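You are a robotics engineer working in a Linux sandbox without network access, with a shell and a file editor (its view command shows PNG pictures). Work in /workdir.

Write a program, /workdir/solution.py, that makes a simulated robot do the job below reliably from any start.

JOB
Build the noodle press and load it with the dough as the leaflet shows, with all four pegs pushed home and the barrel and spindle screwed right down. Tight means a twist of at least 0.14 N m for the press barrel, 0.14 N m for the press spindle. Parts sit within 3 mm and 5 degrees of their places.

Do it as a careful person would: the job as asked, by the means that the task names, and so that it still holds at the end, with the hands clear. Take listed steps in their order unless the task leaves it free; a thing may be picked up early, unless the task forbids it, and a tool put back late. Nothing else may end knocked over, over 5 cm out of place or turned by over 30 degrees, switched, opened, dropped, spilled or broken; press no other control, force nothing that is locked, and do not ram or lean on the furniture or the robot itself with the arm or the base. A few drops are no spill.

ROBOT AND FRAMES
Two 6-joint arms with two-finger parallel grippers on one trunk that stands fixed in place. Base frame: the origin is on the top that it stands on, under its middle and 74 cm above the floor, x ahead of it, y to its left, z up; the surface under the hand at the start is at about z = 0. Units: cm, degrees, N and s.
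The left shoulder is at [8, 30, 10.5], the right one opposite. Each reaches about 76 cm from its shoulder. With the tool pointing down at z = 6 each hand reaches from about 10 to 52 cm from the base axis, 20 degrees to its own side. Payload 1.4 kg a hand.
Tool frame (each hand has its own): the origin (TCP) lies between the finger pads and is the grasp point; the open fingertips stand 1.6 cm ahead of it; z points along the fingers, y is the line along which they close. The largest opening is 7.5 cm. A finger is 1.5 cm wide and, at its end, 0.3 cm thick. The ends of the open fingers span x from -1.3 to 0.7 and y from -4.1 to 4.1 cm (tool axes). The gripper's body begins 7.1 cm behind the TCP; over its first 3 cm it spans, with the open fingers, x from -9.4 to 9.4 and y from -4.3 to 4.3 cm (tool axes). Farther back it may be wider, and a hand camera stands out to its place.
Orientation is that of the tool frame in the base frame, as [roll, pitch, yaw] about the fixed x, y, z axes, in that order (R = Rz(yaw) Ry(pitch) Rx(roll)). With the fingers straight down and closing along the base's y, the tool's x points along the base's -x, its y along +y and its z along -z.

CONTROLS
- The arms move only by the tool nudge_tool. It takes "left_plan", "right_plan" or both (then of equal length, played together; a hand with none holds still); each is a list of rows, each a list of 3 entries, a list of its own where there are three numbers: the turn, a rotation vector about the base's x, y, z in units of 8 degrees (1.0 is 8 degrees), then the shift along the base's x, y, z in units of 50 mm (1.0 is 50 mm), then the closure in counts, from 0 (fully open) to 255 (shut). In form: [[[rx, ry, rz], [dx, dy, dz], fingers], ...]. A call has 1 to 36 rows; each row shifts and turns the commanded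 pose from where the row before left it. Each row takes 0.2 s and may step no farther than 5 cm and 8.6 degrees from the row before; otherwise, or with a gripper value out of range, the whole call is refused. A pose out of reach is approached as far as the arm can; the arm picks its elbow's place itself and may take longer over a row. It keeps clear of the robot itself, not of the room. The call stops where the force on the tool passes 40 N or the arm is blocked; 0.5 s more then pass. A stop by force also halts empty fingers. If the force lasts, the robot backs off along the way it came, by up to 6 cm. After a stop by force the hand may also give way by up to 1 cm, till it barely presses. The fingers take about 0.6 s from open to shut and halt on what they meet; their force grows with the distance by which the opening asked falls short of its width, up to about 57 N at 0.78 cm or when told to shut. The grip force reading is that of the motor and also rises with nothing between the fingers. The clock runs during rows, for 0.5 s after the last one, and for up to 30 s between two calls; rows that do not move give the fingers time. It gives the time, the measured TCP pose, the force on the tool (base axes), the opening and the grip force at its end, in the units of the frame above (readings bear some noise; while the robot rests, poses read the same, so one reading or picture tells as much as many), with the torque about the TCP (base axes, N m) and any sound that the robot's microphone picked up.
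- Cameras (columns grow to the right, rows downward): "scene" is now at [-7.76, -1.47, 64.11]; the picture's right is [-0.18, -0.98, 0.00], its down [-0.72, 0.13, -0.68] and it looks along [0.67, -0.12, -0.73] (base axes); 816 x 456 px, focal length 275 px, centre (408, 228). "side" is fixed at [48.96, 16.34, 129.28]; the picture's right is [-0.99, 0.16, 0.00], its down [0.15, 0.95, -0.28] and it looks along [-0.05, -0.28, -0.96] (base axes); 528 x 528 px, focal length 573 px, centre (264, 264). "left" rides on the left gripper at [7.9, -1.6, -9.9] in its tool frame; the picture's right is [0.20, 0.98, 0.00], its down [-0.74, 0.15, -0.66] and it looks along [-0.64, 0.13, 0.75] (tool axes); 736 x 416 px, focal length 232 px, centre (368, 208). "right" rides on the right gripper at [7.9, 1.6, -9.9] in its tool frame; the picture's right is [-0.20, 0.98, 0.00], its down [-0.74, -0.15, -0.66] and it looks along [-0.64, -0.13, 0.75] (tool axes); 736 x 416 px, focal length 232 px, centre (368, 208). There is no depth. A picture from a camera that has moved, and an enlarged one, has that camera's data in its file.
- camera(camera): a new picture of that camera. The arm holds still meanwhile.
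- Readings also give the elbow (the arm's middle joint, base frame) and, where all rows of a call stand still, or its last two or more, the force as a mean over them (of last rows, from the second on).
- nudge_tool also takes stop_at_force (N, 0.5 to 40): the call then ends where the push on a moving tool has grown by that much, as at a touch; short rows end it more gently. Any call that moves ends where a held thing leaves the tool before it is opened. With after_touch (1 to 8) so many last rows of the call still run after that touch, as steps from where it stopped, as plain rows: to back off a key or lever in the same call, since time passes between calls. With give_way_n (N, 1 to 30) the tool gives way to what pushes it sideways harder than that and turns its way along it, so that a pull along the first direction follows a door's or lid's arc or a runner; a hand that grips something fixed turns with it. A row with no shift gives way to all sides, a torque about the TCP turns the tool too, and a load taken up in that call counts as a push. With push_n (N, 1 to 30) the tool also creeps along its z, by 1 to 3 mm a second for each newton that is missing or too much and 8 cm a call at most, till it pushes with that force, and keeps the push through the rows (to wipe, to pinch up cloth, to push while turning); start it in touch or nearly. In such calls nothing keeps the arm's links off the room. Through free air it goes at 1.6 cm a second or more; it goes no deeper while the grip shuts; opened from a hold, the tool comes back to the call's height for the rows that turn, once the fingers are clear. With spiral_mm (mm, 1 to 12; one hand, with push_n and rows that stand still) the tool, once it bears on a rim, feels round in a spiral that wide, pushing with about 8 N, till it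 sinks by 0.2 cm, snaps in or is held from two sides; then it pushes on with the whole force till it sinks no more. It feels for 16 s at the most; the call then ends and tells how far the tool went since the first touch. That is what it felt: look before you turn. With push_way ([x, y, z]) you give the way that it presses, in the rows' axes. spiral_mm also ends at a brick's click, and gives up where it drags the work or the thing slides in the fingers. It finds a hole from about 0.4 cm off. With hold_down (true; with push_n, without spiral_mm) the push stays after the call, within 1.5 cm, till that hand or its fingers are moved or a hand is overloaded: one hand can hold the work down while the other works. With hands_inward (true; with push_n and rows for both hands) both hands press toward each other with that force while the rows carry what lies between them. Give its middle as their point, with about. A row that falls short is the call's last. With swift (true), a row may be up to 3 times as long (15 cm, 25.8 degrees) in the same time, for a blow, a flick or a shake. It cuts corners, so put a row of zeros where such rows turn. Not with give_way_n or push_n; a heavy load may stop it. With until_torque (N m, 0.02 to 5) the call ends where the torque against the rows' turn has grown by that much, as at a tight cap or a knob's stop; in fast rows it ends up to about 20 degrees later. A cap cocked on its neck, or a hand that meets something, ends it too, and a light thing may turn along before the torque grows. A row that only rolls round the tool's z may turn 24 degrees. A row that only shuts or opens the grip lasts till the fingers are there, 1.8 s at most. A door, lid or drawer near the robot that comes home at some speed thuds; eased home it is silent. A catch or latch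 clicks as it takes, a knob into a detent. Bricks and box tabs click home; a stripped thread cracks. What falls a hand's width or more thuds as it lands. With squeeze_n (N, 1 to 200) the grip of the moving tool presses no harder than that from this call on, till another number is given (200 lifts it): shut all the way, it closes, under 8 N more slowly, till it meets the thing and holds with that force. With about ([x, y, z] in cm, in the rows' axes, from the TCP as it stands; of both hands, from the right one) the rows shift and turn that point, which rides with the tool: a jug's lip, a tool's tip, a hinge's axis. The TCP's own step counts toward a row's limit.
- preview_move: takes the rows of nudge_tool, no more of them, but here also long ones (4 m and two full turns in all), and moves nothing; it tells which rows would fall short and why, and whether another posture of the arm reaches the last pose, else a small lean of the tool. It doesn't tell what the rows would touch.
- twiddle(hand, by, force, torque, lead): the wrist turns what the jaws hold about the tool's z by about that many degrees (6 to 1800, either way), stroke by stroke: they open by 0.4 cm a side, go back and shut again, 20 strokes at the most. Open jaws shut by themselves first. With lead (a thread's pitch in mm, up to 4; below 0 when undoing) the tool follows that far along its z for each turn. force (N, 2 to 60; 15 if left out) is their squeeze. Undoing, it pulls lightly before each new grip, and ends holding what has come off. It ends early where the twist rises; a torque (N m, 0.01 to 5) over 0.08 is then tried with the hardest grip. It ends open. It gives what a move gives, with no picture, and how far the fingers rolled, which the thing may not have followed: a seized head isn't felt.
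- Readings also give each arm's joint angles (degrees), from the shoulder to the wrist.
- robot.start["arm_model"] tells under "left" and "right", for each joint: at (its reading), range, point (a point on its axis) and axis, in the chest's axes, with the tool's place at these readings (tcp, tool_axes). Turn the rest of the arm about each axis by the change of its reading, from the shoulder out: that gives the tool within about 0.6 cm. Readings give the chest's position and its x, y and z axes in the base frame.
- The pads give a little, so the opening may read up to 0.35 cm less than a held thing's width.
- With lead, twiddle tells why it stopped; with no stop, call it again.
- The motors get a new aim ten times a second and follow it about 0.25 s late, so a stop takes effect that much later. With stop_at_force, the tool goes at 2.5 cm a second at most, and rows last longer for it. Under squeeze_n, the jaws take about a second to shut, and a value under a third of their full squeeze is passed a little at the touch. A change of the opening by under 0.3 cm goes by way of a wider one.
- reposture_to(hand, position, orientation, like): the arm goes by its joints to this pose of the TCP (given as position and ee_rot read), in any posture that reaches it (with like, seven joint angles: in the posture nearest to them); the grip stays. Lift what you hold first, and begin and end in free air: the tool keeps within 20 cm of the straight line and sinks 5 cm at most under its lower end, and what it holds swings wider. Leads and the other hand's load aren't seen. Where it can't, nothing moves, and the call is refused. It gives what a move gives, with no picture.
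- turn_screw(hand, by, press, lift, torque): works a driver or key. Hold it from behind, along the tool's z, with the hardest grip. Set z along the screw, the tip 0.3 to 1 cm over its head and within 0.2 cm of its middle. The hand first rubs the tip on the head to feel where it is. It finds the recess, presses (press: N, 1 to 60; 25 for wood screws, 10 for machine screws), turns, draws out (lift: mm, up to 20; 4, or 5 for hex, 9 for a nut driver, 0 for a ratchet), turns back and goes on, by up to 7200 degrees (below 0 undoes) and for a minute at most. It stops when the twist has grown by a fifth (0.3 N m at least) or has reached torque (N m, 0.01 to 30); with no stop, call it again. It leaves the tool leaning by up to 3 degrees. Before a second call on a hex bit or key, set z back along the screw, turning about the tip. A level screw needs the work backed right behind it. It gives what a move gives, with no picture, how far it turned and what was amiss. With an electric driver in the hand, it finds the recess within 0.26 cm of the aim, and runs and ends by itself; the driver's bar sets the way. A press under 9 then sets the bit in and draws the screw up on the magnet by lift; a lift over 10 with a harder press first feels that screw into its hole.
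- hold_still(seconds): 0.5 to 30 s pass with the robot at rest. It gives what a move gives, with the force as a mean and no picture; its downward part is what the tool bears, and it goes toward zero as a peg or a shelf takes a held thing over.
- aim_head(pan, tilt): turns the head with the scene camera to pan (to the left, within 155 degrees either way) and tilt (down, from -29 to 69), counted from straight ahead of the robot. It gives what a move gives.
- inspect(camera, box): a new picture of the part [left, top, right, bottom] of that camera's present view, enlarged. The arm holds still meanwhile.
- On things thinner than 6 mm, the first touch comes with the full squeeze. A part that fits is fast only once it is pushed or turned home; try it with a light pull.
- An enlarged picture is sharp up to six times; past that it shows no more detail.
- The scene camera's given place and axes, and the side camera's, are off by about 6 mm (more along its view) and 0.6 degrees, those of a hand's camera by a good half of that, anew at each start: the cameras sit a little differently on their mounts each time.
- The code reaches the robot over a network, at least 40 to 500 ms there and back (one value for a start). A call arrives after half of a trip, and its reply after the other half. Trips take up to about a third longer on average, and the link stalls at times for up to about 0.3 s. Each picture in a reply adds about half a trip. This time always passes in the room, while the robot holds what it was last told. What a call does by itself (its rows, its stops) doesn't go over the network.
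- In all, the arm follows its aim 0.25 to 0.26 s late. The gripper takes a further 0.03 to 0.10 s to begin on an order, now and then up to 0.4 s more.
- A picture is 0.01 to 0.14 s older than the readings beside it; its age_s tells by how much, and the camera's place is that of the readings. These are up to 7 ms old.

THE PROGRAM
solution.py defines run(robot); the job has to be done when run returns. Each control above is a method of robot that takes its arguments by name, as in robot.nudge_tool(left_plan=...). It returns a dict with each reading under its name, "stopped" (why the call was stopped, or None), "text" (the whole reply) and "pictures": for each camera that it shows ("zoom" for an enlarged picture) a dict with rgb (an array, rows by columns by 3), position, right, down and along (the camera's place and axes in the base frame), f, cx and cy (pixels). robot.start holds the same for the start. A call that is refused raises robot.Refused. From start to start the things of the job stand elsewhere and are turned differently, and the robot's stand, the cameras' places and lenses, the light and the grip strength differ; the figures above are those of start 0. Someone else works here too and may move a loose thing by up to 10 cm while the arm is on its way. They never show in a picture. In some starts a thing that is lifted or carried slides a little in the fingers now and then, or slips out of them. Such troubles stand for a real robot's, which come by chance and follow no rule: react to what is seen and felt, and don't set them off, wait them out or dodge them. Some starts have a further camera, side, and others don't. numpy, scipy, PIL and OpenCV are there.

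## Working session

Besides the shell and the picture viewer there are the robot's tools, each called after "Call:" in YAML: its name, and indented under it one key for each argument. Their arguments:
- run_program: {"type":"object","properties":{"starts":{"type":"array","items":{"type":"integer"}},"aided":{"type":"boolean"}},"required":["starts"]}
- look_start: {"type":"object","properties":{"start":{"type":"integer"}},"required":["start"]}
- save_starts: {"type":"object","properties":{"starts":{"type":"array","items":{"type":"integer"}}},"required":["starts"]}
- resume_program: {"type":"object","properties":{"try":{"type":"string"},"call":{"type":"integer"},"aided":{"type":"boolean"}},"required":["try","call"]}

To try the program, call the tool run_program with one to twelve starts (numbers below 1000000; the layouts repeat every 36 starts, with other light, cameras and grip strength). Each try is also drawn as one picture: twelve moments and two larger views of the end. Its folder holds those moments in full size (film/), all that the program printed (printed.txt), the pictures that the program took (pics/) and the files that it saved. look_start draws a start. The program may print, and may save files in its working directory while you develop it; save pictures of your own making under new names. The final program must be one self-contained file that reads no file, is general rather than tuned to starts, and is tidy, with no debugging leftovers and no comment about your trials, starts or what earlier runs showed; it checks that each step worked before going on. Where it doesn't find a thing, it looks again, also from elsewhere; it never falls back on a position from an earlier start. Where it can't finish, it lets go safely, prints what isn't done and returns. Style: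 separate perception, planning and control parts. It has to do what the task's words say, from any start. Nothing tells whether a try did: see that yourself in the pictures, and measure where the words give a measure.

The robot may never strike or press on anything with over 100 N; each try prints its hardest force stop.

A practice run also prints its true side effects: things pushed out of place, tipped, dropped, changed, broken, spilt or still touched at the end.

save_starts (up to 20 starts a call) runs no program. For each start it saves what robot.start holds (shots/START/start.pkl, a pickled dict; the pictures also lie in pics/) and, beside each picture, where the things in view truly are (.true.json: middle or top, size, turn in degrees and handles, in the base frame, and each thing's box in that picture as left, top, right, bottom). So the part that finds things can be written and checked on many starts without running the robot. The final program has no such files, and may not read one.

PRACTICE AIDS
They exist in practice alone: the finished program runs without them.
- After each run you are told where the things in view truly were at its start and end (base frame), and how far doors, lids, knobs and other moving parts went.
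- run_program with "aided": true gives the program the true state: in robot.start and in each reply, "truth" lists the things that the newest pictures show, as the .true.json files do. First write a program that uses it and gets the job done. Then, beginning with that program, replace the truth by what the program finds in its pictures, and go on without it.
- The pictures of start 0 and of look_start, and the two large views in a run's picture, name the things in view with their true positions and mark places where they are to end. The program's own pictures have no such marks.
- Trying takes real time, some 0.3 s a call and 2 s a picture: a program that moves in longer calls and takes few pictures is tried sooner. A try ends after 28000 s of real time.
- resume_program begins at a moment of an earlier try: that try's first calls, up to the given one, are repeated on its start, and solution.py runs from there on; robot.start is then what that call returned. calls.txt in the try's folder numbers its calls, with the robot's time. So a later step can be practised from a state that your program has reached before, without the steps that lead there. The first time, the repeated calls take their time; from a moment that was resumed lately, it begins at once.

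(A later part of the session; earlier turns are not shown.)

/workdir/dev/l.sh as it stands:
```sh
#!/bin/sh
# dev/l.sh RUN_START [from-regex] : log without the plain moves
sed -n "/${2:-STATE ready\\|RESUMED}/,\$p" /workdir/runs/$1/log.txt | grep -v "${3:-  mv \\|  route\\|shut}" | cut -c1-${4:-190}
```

```bash
cd /workdir; dev/l.sh 016_start4 'STATE base'; dev/l.sh 016_start14 'STATE ready' | grep -v LOOK
```

```text
#63 t145 STATE base real 143
#63 t145  PLAN left post (49.37 48.16 0.50 y89.1 t0.3) cost 0.6 grip 2 tool tilt 75 head -1 put None cpu 0.0
#65 t153   LOOK k0065 left True q mera=0.82 sure=0.83 tool [0.09 -0.07 -0.01 | -0.0 -0.0 0.0] post[-0.16 0.12 -0.01 | 0.0 0.0 0.3]  cpu 0.1
#71 t172   LOOK k0071 left True q held=0.84 mera=0.80 tool [0.06 -0.05 0.04 | -0.2 -0.1 -0.2]  held [-0.12 -0.07 0.36 | -0.1 -0.5 -0.3] cpu 0.1
#72 t172   HEAD k0072 False 0.85 0.00 part [0.00 0.00 0.00 | 0.0 0.0 0.0] cam [-0.00 -0.00 -0.00 | 0.0 0.0 -0.0]
#72 t172 MISHAP Mishap the first post and its place are not both in sight line_up < insert < fit_part < insist
#75 t180   LOOK k0075 left True q held=0.83 mera=0.62 tool [-0.03 -0.09 -0.04 | 0.0 0.1 -0.0]  held [-0.01 0.01 0.04 | 0.1 0.1 -0.0] cpu 0.1
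#88 t195   REVIEW missing [] cpu 0.4
#88 t195   FOUND [] cpu 0.0
#88 t195  PLAN right post (41.00 -21.00 0.50 y-120.0 t0.0) cost 1.8 grip 7 tool tilt 90 head -30 put None cpu 0.0
#90 t204   LOOK k0090 right True q mera=0.78 sure=0.84 tool [0.06 0.14 -0.11 | 0.3 -0.3 0.2] post[-0.03 -0.13 -0.01 | -0.0 0.1 -0.5]  cpu 0.1
#96 t216   LOOK k0096 right True q held=0.84 mera=0.00 tool [0.00 0.00 0.00 | 0.0 0.0 0.0]  held [-0.04 0.07 0.10 | 0.0 -0.2 0.2] cpu 0.0
#97 t216   HEAD k0097 False 0.85 0.00 part [0.00 0.00 0.00 | 0.0 0.0 0.0] cam [0.04 0.04 -0.05 | 0.0 0.0 0.0]
#97 t216 MISHAP Mishap the first post and its place are not both in sight line_up < insert < fit_part < insist
#100 t222   LOOK k0100 right True q held=0.86 mera=0.00 tool [0.00 0.00 0.00 | 0.0 0.0 0.0]  held [-0.01 0.01 0.06 | -0.1 -0.1 0.1] cpu 0.1
#113 t237   REVIEW missing [] cpu 0.4
#113 t237   FOUND [] cpu 0.0
#113 t237  PLAN left post (41.00 -21.00 0.50 y-100.0 t0.0) cost 2.8 grip 9 tool tilt 70 head -100 put None cpu 0.0
#115 t247   LOOK k0115 left True q mera=0.78 sure=0.83 tool [0.22 -0.11 0.08 | 0.1 -0.3 0.3] post[0.16 -0.04 0.04 | -0.1 -0.1 1.6]  cpu 0.1
#121 t259   LOOK k0121 left True q held=0.86 mera=0.82 tool [-0.07 -0.05 0.12 | 0.1 -0.1 -0.0]  held [-0.00 -0.06 -0.01 | 0.0 0.5 -0.4] cpu 0.1
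#122 t259   HEAD k0122 True 0.84 0.74 part [-0.14 0.09 -0.06 | -0.5 0.4 -1.7] cam [0.08 -0.02 -0.13 | 0.1 0.0 0.0]
#124 t262   LOOK k0124 left True q held=0.84 mera=0.79 tool [0.04 -0.03 -0.01 | 0.1 -0.1 0.1]  held [-0.06 0.09 -0.00 | -1.1 0.9 -0.2] cpu 0.1
#125 t262   HEAD k0125 True 0.84 0.78 part [-0.01 0.20 -0.05 | -0.9 0.1 -1.0] cam [0.08 -0.04 -0.13 | 0.1 0.0 0.0]
#129 t273  WIGGLE first post 0.89 dist 0.94
#131 t276  PUSHED first post True dist 0.01
#136 t283   CHECK k0136 first post q mera=0.82 sure=0.56 sure=0.85 [-0.02 -0.02 -0.04 | 0.1 0.7 2.8]
#136 t283 STATE s00 real 276
#136 t283  PLAN left post (49.18 39.17 0.50 y88.8 t0.3) cost 0.3 grip 2 tool tilt 75 head -1 put None cpu 0.0
#138 t289   LOOK k0138 left True q mera=0.78 sure=0.81 tool [0.04 0.01 -0.03 | -0.0 0.0 -0.0] post[0.00 0.15 0.01 | 0.1 -0.0 0.3]  cpu 0.1
#145 t305   LOOK k0145 left True q held=0.82 mera=0.80 tool [0.07 -0.01 -0.01 | -0.1 0.1 -0.0]  held [-0.15 -0.09 0.15 | -0.6 -1.5 -0.4] cpu 0.1
#146 t305   HEAD k0146 False 0.78 0.00 part [0.00 0.00 0.00 | 0.0 0.0 0.0] cam [0.04 -0.35 0.02 | 0.2 -0.0 -0.0]
#146 t305 MISHAP Mishap the second post and its place are not both in sight line_up < insert < fit_part < insist
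#149 t313   LOOK k0149 left True q held=0.83 mera=0.54 tool [0.04 -0.00 -0.06 | 0.1 -0.1 0.1]  held [0.00 0.02 0.07 | 0.5 0.7 0.0] cpu 0.1
#162 t327   REVIEW missing [] cpu 0.3
#162 t327   FOUND [] cpu 0.0
#162 t327  PLAN left post (58.50 14.00 0.00 y-140.0 t0.0) cost 0.9 grip 3 tool tilt 90 head -50 put None cpu 0.0
#164 t336   LOOK k0164 left True q mera=0.77 sure=0.79 tool [0.03 0.02 0.04 | 0.2 0.1 0.0] post[0.06 -0.20 0.01 | -0.2 -0.0 -0.3]  cpu 0.1
#172 t353   LOOK k0172 left True q held=0.81 mera=0.82 tool [-0.01 -0.02 -0.00 | 0.0 -0.1 0.1]  held [0.06 -0.07 -0.14 | -0.7 -0.5 -0.3] cpu 0.1
#173 t353   HEAD k0173 False 0.78 0.00 part [0.00 0.00 0.00 | 0.0 0.0 0.0] cam [0.04 -0.34 0.02 | 0.2 -0.0 -0.0]
#173 t353 MISHAP Mishap the second post and its place are not both in sight line_up < insert < fit_part < insist
#176 t361   LOOK k0176 left True q held=0.82 mera=0.00 tool [0.00 0.00 0.00 | 0.0 0.0 0.0]  held [-0.07 0.04 0.09 | 0.6 0.7 -0.0] cpu 0.1
#189 t375   REVIEW missing [] cpu 0.3
#189 t375   FOUND [] cpu 0.0
#189 t375  PLAN left post (58.50 14.00 0.00 y-140.0 t0.0) cost 2.8 grip 2 tool tilt 75 head -50 put None cpu 0.0
#191 t384   LOOK k0191 left True q mera=0.79 sure=0.89 tool [0.09 0.05 -0.01 | -0.0 0.2 0.2] post[0.29 -0.04 -0.01 | 0.1 -0.1 4.0]  cpu 0.1
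#193 t386   LOOK k0193 left True q mera=0.74 sure=0.85 tool [0.04 0.02 0.01 | 0.2 -0.1 0.1] post[-0.19 -0.01 -0.01 | -0.2 0.1 -3.9]  cpu 0.1
#201 t405   LOOK k0201 left True q held=0.82 mera=0.80 tool [0.04 0.00 -0.06 | -0.1 0.1 -0.0]  held [-0.08 -0.08 0.04 | -1.0 -1.9 -0.4] cpu 0.1
#202 t405   HEAD k0202 False 0.78 0.00 part [0.00 0.00 0.00 | 0.0 0.0 0.0] cam [0.05 -0.35 0.01 | 0.2 -0.0 -0.0]
#202 t405 MISHAP Mishap the second post and its place are not both in sight line_up < insert < fit_part < insist
#205 t413   LOOK k0205 left True q held=0.85 mera=0.00 tool [0.00 0.00 0.00 | 0.0 0.0 0.0]  held [0.02 0.02 0.03 | 0.4 0.6 0.1] cpu 0.1
#218 t427   REVIEW missing [] cpu 0.3
#218 t427   FOUND [] cpu 0.0
#218 t427  PLAN left post (58.50 14.00 0.00 y-140.0 t0.0) cost 3.4 grip 3 tool tilt 90 head -50 put None cpu 0.0
#220 t436   LOOK k0220 left True q mera=0.78 sure=0.80 tool [0.02 0.01 0.05 | 0.3 0.1 0.0] post[-0.03 0.01 0.01 | -0.2 -0.0 -0.1]  cpu 0.1
#228 t454   LOOK k0228 left True q held=0.80 mera=0.81 tool [-0.03 -0.02 0.01 | 0.0 -0.1 0.0]  held [0.03 -0.08 -0.10 | -0.8 -0.7 -0.3] cpu 0.1
#229 t454   HEAD k0229 False 0.78 0.00 part [0.00 0.00 0.00 | 0.0 0.0 0.0] cam [0.04 -0.35 0.02 | 0.2 -0.0 -0.0]
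#229 t454 MISHAP Mishap the second post and its place are not both in sight line_up < insert < fit_part < insist
#232 t462   LOOK k0232 left True q held=0.85 mera=0.00 tool [0.00 0.00 0.00 | 0.0 0.0 0.0]  held [-0.05 0.04 0.06 | 0.6 0.8 -0.0] cpu 0.1
#245 t476   REVIEW missing [] cpu 0.3
#245 t476   FOUND [] cpu 0.0
#245 t476  PLAN left post (58.50 14.00 0.00 y-140.0 t0.0) cost 5.3 grip 2 tool tilt 75 head -50 put None cpu 0.0
#247 t484   LOOK k0247 left True q mera=0.77 sure=0.89 tool [0.05 -0.01 0.01 | -0.1 0.1 0.1] post[0.16 -0.26 -0.00 | 0.0 -0.1 3.1]  cpu 0.1
#249 t487   LOOK k0249 left True q mera=0.74 sure=0.85 tool [0.02 0.03 0.00 | 0.1 -0.1 0.0] post[-0.12 0.01 -0.01 | -0.1 0.0 -3.3]  cpu 0.1
#256 t503   LOOK k0256 left True q held=0.83 mera=0.80 tool [0.05 -0.02 0.00 | -0.1 0.0 -0.0]  held [0.00 -0.01 -0.14 | -0.4 -0.9 -0.1] cpu 0.1
#257 t503   HEAD k0257 False 0.78 0.00 part [0.00 0.00 0.00 | 0.0 0.0 0.0] cam [0.05 -0.35 0.02 | 0.2 -0.0 -0.0]
#257 t503 MISHAP Mishap the second post and its place are not both in sight line_up < insert < fit_part < insist
#260 t511   LOOK k0260 left True q held=0.87 mera=0.00 tool [0.00 0.00 0.00 | 0.0 0.0 0.0]  held [-0.02 0.03 0.08 | 0.4 0.2 0.2] cpu 0.1
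#273 t525   REVIEW missing [] cpu 0.3
#273 t525   FOUND [] cpu 0.0
#273 t525  PLAN left post (58.50 14.00 0.00 y-140.0 t0.0) cost 5.9 grip 3 tool tilt 90 head -50 put None cpu 0.0
#275 t534   LOOK k0275 left True q mera=0.80 sure=0.82 tool [0.00 0.00 0.05 | 0.2 0.1 0.0] post[0.21 0.01 0.01 | -0.2 -0.0 0.1]  cpu 0.1
#282 t550   LOOK k0282 left True q held=0.80 mera=0.82 tool [-0.04 -0.01 -0.01 | -0.0 -0.1 0.1]  held [0.06 -0.04 -0.20 | -0.8 -0.1 -0.1] cpu 0.1
#283 t550   HEAD k0283 False 0.78 0.00 part [0.00 0.00 0.00 | 0.0 0.0 0.0] cam [0.04 -0.35 0.02 | 0.2 -0.0 -0.0]
#283 t550 MISHAP Mishap the second post and its place are not both in sight line_up < insert < fit_part < insist
#286 t558   LOOK k0286 left True q held=0.85 mera=0.00 tool [0.00 0.00 0.00 | 0.0 0.0 0.0]  held [-0.09 0.05 0.13 | 0.7 0.5 0.1] cpu 0.1
#299 t572   REVIEW missing [] cpu 0.3
#299 t572   FOUND [] cpu 0.0
#299 t572  PLAN left post (58.50 14.00 0.00 y-140.0 t0.0) cost 5.1 grip 2 tool tilt 75 head -50 put (62.00 21.00 0.00 y40.0 t0.0) cpu 0.7
#301 t581   LOOK k0301 left True q mera=0.78 sure=0.88 tool [0.06 -0.00 -0.00 | -0.1 0.1 0.2] post[0.29 -0.06 -0.01 | 0.1 -0.1 4.0]  cpu 0.1
#308 t595   LOOK k0308 left True q held=0.85 mera=0.00 tool [0.00 0.00 0.00 | 0.0 0.0 0.0]  held [-0.03 -0.03 -0.06 | 1.1 -1.4 0.0] cpu 0.1
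#313 t604  PLAN left post (62.00 21.00 0.00 y-140.0 t0.0) cost 2.6 grip 9 tool tilt 70 head 40 put None cpu 0.0
#315 t610   LOOK k0315 left True q mera=0.80 sure=0.87 tool [0.03 0.05 0.01 | -0.1 0.0 -0.1] post[-0.18 0.41 -0.03 | -0.0 -0.0 1.5]  cpu 0.1
#322 t629   LOOK k0322 left True q held=0.83 mera=0.76 tool [-0.04 0.18 0.25 | 0.1 0.1 -0.1]  held [-0.07 0.06 0.19 | -0.3 1.2 -0.1] cpu 0.1
#323 t629   HEAD k0323 True 0.80 0.82 part [-0.03 -0.56 -0.04 | -1.4 -0.0 -1.4] cam [0.08 -0.34 -0.04 | 0.2 -0.1 -0.0]
#325 t632   LOOK k0325 left True q held=0.82 mera=0.75 tool [0.01 0.09 0.07 | 0.1 0.1 0.0]  held [0.14 0.10 -0.46 | -0.9 1.0 -0.2] cpu 0.1
#326 t632   HEAD k0326 True 0.80 0.81 part [-0.04 -0.58 -0.09 | -1.1 -0.1 -1.0] cam [0.08 -0.32 -0.03 | 0.2 -0.0 -0.0]
#331 t646  WIGGLE second post 0.96 dist 1.96
#332 t647  PUSHED second post False dist 1.96
#334 t649   LOOK k0334 left True q held=0.85 mera=0.77 tool [0.00 0.12 0.13 | 0.0 -0.0 0.0]  held [0.16 0.06 -0.72 | 0.7 1.1 0.4] cpu 0.1
#335 t649   HEAD k0335 True 0.79 0.81 part [-0.02 -0.53 -0.10 | -0.4 0.3 0.8] cam [0.06 -0.31 -0.04 | 0.2 -0.1 -0.0]
#337 t652   LOOK k0337 left True q held=0.83 mera=0.79 tool [-0.00 0.05 0.04 | 0.1 0.0 0.1]  held [0.12 0.07 -0.56 | -0.3 1.2 -0.1] cpu 0.1
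#338 t652   HEAD k0338 True 0.79 0.82 part [-0.05 -0.62 -0.10 | -1.3 0.0 -0.2] cam [0.08 -0.33 -0.04 | 0.2 -0.0 -0.0]
#345 t669  PUSHED second post True dist -0.06
#350 t676   CHECK k0350 second post q mera=0.80 sure=0.32 sure=0.82 [0.25 -0.04 -0.06 | 0.1 0.8 1.7]
#350 t676 STATE s01 real 684
#350 t676  PLAN right bowl (24.57 0.51 -0.10 y0.3 t0.4) cost 1.1 grip 3 tool tilt 42 head 30 put None cpu 0.1
#353 t687   LOOK k0353 right True q mera=0.78 sure=0.72 tool [-0.02 0.02 -0.10 | -0.1 0.1 0.1] bowl[0.16 -0.12 0.07 | -0.1 -0.3 0.0]  cpu 0.1
#360 t702   LOOK k0360 right True q held=0.69 mera=0.78 sure=0.78 tool [-0.14 -0.00 0.04 | 0.0 0.2 0.2] base[-0.05 -0.12 -0.02 | -0.1 -0.1 0.0] held [0.07 0.21 0.06 | -1.1 -1.0 1.0] cpu 0.1
#361 t702   HEAD k0361 False 0.85 0.00 part [0.00 0.00 0.00 | 0.0 0.0 0.0] cam [0.09 -0.37 0.01 | 0.2 0.0 -0.1]
#364 t705   LOOK k0364 right True q held=0.70 mera=0.78 sure=0.77 tool [0.05 -0.04 -0.01 | 0.0 0.0 -0.1] base[-0.07 0.07 -0.01 | 0.0 -0.1 0.2] held [-0.00 0.03 0.00 | -0.2 -0.2 0.2] cpu 0.1
#365 t705   HEAD k0365 False 0.84 0.00 part [0.00 0.00 0.00 | 0.0 0.0 0.0] cam [0.07 -0.36 -0.02 | 0.2 0.1 -0.0]
#370 t718  PUSHED bowl True dist 0.09
#375 t724   CHECK k0375 bowl q mera=0.75 sure=0.71 sure=0.71 [0.13 -0.03 -0.04 | 0.4 0.1 -0.0]
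#375 t724 STATE s02 real 740
#375 t724  PLAN left bed (13.00 56.00 0.00 y-80.0 t0.0) cost 0.2 grip 34 tool tilt 47 head 10 put None cpu 0.0
#378 t734   LOOK k0378 left True q mera=0.73 sure=0.78 tool [-0.01 -0.10 0.03 | 0.1 0.0 -0.2] bed[-0.11 -0.08 0.00 | -0.2 -0.2 0.4]  cpu 0.1
#386 t756   LOOK k0386 left True q held=0.71 mera=0.73 sure=0.80 tool [-0.01 -0.04 0.05 | -0.1 -0.2 -0.0] base[-0.16 0.30 -0.02 | -0.3 0.2 -0.0] held [-0.08 0.03 0.08 | 0.0 -0.0 0.4] cpu 0.2
#387 t756   HEAD k0387 True 0.81 0.83 part [0.03 -0.01 -0.06 | -0.0 0.2 0.0] cam [0.08 -0.08 -0.13 | 0.1 0.0 0.0]
#399 t786  PUSHED bed True dist 0.04
#404 t792   CHECK k0404 bed q mera=0.72 sure=0.58 sure=0.75 [0.08 0.04 -0.11 | 0.1 -0.1 -0.4]
#404 t792 STATE s03 real 820
#57 t142 STATE ready real 144
#57 t142  PLAN base right cost 0.25 5 of 5 tilt 10 (35.45 -9.64 0.00 y52.4 t0.0) (36.50 -4.00 0.00 y74.8 t0.0) cpu 0.5
#73 t184 STATE base real 172
#73 t184  PLAN left post (47.18 21.90 0.51 y86.5 t0.1) cost 0.4 grip 2 tool tilt 75 head -3 put None cpu 0.0
#83 t206   HEAD k0083 False 0.56 0.00 part [0.00 0.00 0.00 | 0.0 0.0 0.0] cam [-0.02 0.01 -0.01 | 0.0 0.0 0.0]
#83 t206 MISHAP Mishap the first post and its place are not both in sight line_up < insert < fit_part < insist
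#99 t232   REVIEW missing ['peg'] cpu 0.3
#99 t232   FOUND [] cpu 2.7
#101 t243   FOUND [] cpu 1.4
#104 t255   FOUND [] cpu 1.9
#106 t262   FOUND [] cpu 1.2
#109 t273   FOUND [('peg', '(15.11 -65.30 -0.01 y179.0 t0.0)')] cpu 0.3
#109 t273  PLAN left post (51.50 -17.50 0.00 y180.0 t0.0) cost 0.7 grip 3 tool tilt 90 head -90 put None cpu 0.1
#122 t307   HEAD k0122 False 0.86 0.00 part [0.00 0.00 0.00 | 0.0 0.0 0.0] cam [-0.02 -0.00 0.00 | 0.0 0.0 0.0]
#122 t307 MISHAP Mishap the first post and its place are not both in sight line_up < insert < fit_part < insist
#139 t335   REVIEW missing [] cpu 0.1
#139 t335   FOUND [] cpu 0.0
#139 t335  PLAN right post (51.50 -17.50 0.00 y180.0 t0.0) cost 2.3 grip 9 tool tilt 70 head -0 put None cpu 0.1
#149 t359   HEAD k0149 True 0.85 0.82 part [0.15 0.09 0.01 | 0.2 -0.4 0.0] cam [-0.06 0.03 -0.08 | 0.1 -0.0 -0.1]
#152 t361   HEAD k0152 True 0.85 0.83 part [0.04 0.11 -0.05 | -0.2 -0.1 0.1] cam [-0.06 0.01 -0.08 | 0.1 -0.0 -0.1]
#157 t375  WIGGLE first post 0.70 dist 0.92
#159 t379  PUSHED first post True dist 0.04
#164 t386   CHECK k0164 first post q mera=0.79 sure=0.36 sure=0.87 [-0.12 0.02 0.00 | 0.2 -0.0 -0.4]
#164 t386 STATE s00 real 370
#164 t386  PLAN left post (47.72 30.90 0.51 y86.3 t0.1) cost 0.3 grip 2 tool tilt 75 head -4 put None cpu 0.0
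#175 t412   HEAD k0175 False 0.86 0.00 part [0.00 0.00 0.00 | 0.0 0.0 0.0] cam [-0.06 -0.07 -0.05 | 0.2 -0.0 -0.1]
#175 t412 MISHAP Mishap the second post and its place are not both in sight line_up < insert < fit_part < insist
#193 t440   REVIEW missing [] cpu 0.1
#193 t440   FOUND [] cpu 0.0
#193 t440  PLAN left post (58.50 -3.50 0.00 y-160.0 t0.0) cost 1.4 grip 7 tool tilt 90 head -70 put None cpu 0.0
#203 t464   HEAD k0203 False 0.86 0.00 part [0.00 0.00 0.00 | 0.0 0.0 0.0] cam [-0.08 -0.07 -0.02 | 0.2 -0.0 -0.1]
#203 t464 MISHAP Mishap the second post and its place are not both in sight line_up < insert < fit_part < insist
#220 t488   REVIEW missing [] cpu 0.1
#220 t488   FOUND [] cpu 0.0
#220 t488  PLAN left post (58.50 -3.50 0.00 y-160.0 t0.0) cost 3.3 grip 2 tool tilt 75 head -70 put None cpu 0.0
#234 t518   HEAD k0234 False 0.86 0.00 part [0.00 0.00 0.00 | 0.0 0.0 0.0] cam [-0.06 -0.07 -0.05 | 0.2 -0.0 -0.1]
#234 t518 MISHAP Mishap the second post and its place are not both in sight line_up < insert < fit_part < insist
#252 t545   REVIEW missing [] cpu 0.1
#252 t545   FOUND [] cpu 0.0
#252 t545  PLAN left post (58.50 -3.50 0.00 y-160.0 t0.0) cost 3.9 grip 7 tool tilt 90 head -70 put None cpu 0.0
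#264 t570   HEAD k0264 False 0.86 0.00 part [0.00 0.00 0.00 | 0.0 0.0 0.0] cam [-0.08 -0.07 -0.03 | 0.2 -0.0 -0.1]
#264 t570 MISHAP Mishap the second post and its place are not both in sight line_up < insert < fit_part < insist
#280 t592   REVIEW missing [] cpu 0.1
#280 t592   FOUND [] cpu 0.0
#280 t592  PLAN left post (58.50 -3.50 0.00 y-160.0 t0.0) cost 5.8 grip 2 tool tilt 75 head -70 put None cpu 0.0
#290 t615   HEAD k0290 False 0.86 0.00 part [0.00 0.00 0.00 | 0.0 0.0 0.0] cam [-0.08 -0.07 -0.03 | 0.2 -0.0 -0.1]
#290 t615 MISHAP Mishap the second post and its place are not both in sight line_up < insert < fit_part < insist
#306 t638   REVIEW missing [] cpu 0.3
#306 t638   FOUND [] cpu 0.0
#306 t638  PLAN left post (58.99 -4.04 -0.00 y-160.6 t0.1) cost 6.0 grip 2 tool tilt 75 head -71 put (62.00 24.50 0.00 y40.0 t0.0) cpu 0.7
#319 t669  PLAN left post (62.00 24.50 0.00 y-140.0 t0.0) cost 2.9 grip 9 tool tilt 70 head 40 put None cpu 0.0
#330 t698   HEAD k0330 True 0.86 0.77 part [-0.04 -0.44 -0.04 | -1.4 0.3 0.8] cam [-0.07 -0.07 -0.06 | 0.1 -0.0 -0.0]
#333 t701   HEAD k0333 True 0.86 0.79 part [-0.04 -0.22 -0.06 | 0.3 0.3 0.5] cam [-0.08 -0.07 -0.06 | 0.1 -0.1 -0.0]
#340 t717  PUSHED second post True dist -0.15
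#345 t724   CHECK k0345 second post q mera=0.82 sure=0.44 sure=0.85 [0.17 0.08 0.00 | 0.2 0.3 0.4]
#345 t724 STATE s01 real 714
#345 t724  PLAN right bowl (47.62 -30.06 0.41 y-27.9 t0.1) cost 1.1 grip 3 tool tilt 42 head -13 put None cpu 0.0
#355 t750 MISHAP Stuck there is no free way for the arm route < go < travel < insert < fit_part < insist
#371 t771   REVIEW missing [] cpu 0.1
#371 t771   FOUND [] cpu 0.0
#371 t771  PLAN right bowl (44.50 -35.00 0.50 y60.0 t0.0) cost 1.1 grip 3 tool tilt 42 head -30 put None cpu 0.0
#373 t778 MISHAP Mishap the bowl is not where it was approach < pick < make < take_for < fit_part < insist
#382 t784   REVIEW missing ['bowl'] cpu 0.1
#382 t784   FOUND [('bowl', '(48.42 -30.10 0.45 y-28.2 t0.1)')] cpu 0.5
#382 t784  PLAN right bowl (48.42 -30.10 0.45 y-28.2 t0.1) cost 1.1 grip 3 tool tilt 42 head 1 put None cpu 0.0
#388 t800 MISHAP Stuck there is no free way for the arm route < go < travel < insert < fit_part < insist
#404 t823   REVIEW missing [] cpu 0.1
#404 t823   FOUND [] cpu 0.0
#404 t823  PLAN right bowl (44.50 -35.00 0.50 y45.0 t0.0) cost 1.1 grip 3 tool tilt 42 head -45 put None cpu 0.0
#411 t841 MISHAP Stuck there is no free way for the arm route < go < travel < insert < fit_part < insist
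#427 t867   REVIEW missing [] cpu 0.1
#427 t867   FOUND [] cpu 0.0
#427 t867  PLAN right bowl (44.50 -35.00 0.50 y135.0 t0.0) cost 1.1 grip 3 tool tilt 42 head 45 put None cpu 0.0
#435 t888 MISHAP Stuck there is no free way for the arm route < go < travel < insert < fit_part < insist
#451 t910   REVIEW missing [] cpu 0.1
#451 t910   FOUND [] cpu 0.0
#451 t910  PLAN right bowl (44.50 -35.00 0.50 y105.0 t0.0) cost 1.1 grip 3 tool tilt 42 head 15 put None cpu 0.0
#458 t928 MISHAP Stuck there is no free way for the arm route < go < travel < insert < fit_part < insist
#474 t953   REVIEW missing [] cpu 0.1
#474 t953   FOUND [] cpu 0.0
#474 t953  PLAN right bowl (44.50 -35.00 0.50 y30.0 t0.0) cost 1.1 grip 3 tool tilt 42 head -60 put None cpu 0.0
#480 t969 MISHAP Stuck there is no free way for the arm route < go < travel < insert < fit_part < insist
#480 t969 Traceback (most recent call last):
  File "solution.py", line 2682, in run
    job.insist(job.fit_part,seat); dump(job,'s%02d'%k)
    ~~~~~~~~~~^^^^^^^^^^^^^^^^^^^
  File "solution.py", line 2548, in insist
    raise Stuck(str(trouble))
<run_path>.Stuck: there is no free way for the arm
```

```bash
cd /workdir; ls; ls src dev runs; wc -l src/*; cat dev/b.sh dev/l.sh dev/r1.py
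```

```text
dev
old
pics
runs
shots
solution.py
src
start0
dev:
armdata.pkl
b.sh
det.py
det2.py
e1.py
e2.py
e3.py
e4.py
f1.py
f2.py
f3.py
f4.py
f5.py
f6.py
f7.py
f8.py
f9.py
harness.py
k.py
kin.py
l.sh
lib.py
m1.py
m2.py
m3.py
maps.py
mk.sh
off.py
pano.py
pfit.py
pv.py
r1.py
r2.py
r3.py
sheet.py
site.py
sub.py
t1.py
t2.py
t3.py
t4.py
t5.py
t6.py
t7.py

runs:
001_start0
004_start0
007_start12
007_start14
007_start18
007_start5
008_start14
009_start0
009_start1
009_start11
009_start13
009_start17
009_start19
009_start2
009_start21
009_start3
009_start4
009_start7
009_start9
010_start3
010_start4
011_start3
012_start3
012_start4
013_start4
014_start4
015_start14
015_start3
016_start14
016_start4

src:
10_geometry.py
20_shapes.py
22_hand.py
25_parts.py
28_world.py
30_fit.py
32_finder.py
35_calibration.py
40_eyes.py
50_room.py
52_holds.py
54_planner.py
60_arm.py
70_skills.py
80_job.py
   155 src/10_geometry.py
   205 src/20_shapes.py
   132 src/22_hand.py
   214 src/25_parts.py
    94 src/28_world.py
   265 src/30_fit.py
   180 src/32_finder.py
    74 src/35_calibration.py
   223 src/40_eyes.py
   167 src/50_room.py
    74 src/52_holds.py
   257 src/54_planner.py
   167 src/60_arm.py
   169 src/70_skills.py
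   192 src/80_job.py
  2568 total
#!/bin/sh
# builds solution.py from src, the harness and a dev script
cd /workdir; cat src/*.py dev/harness.py "$@" > solution.py; python -c "import ast;ast.parse(open('/workdir/solution.py').read())"
#!/bin/sh
# dev/l.sh RUN_START [from-regex] : log without the plain moves
sed -n "/${2:-STATE ready\\|RESUMED}/,\$p" /workdir/runs/$1/log.txt | grep -v "${3:-  mv \\|  route\\|shut}" | cut -c1-${4:-190}
LAST=4
def run(robot):
    job=Job(Rob(robot))
    try:
        at=resume(job)
        if not at:
            job.get_ready(); dump(job,'ready'); at='ready'
        if at=='ready':
            job.insist(job.place_base); dump(job,'base')
        job.planner.reserved=job.planner.site[None]
        for k,seat in enumerate(LEAFLET_ORDER[:LAST]):
            if seat not in job.world.seated:
                job.insist(job.fit_part,seat); dump(job,'s%02d'%k)
    except Exception: log(_tb.format_exc()); print(_tb.format_exc()[-200:])
```

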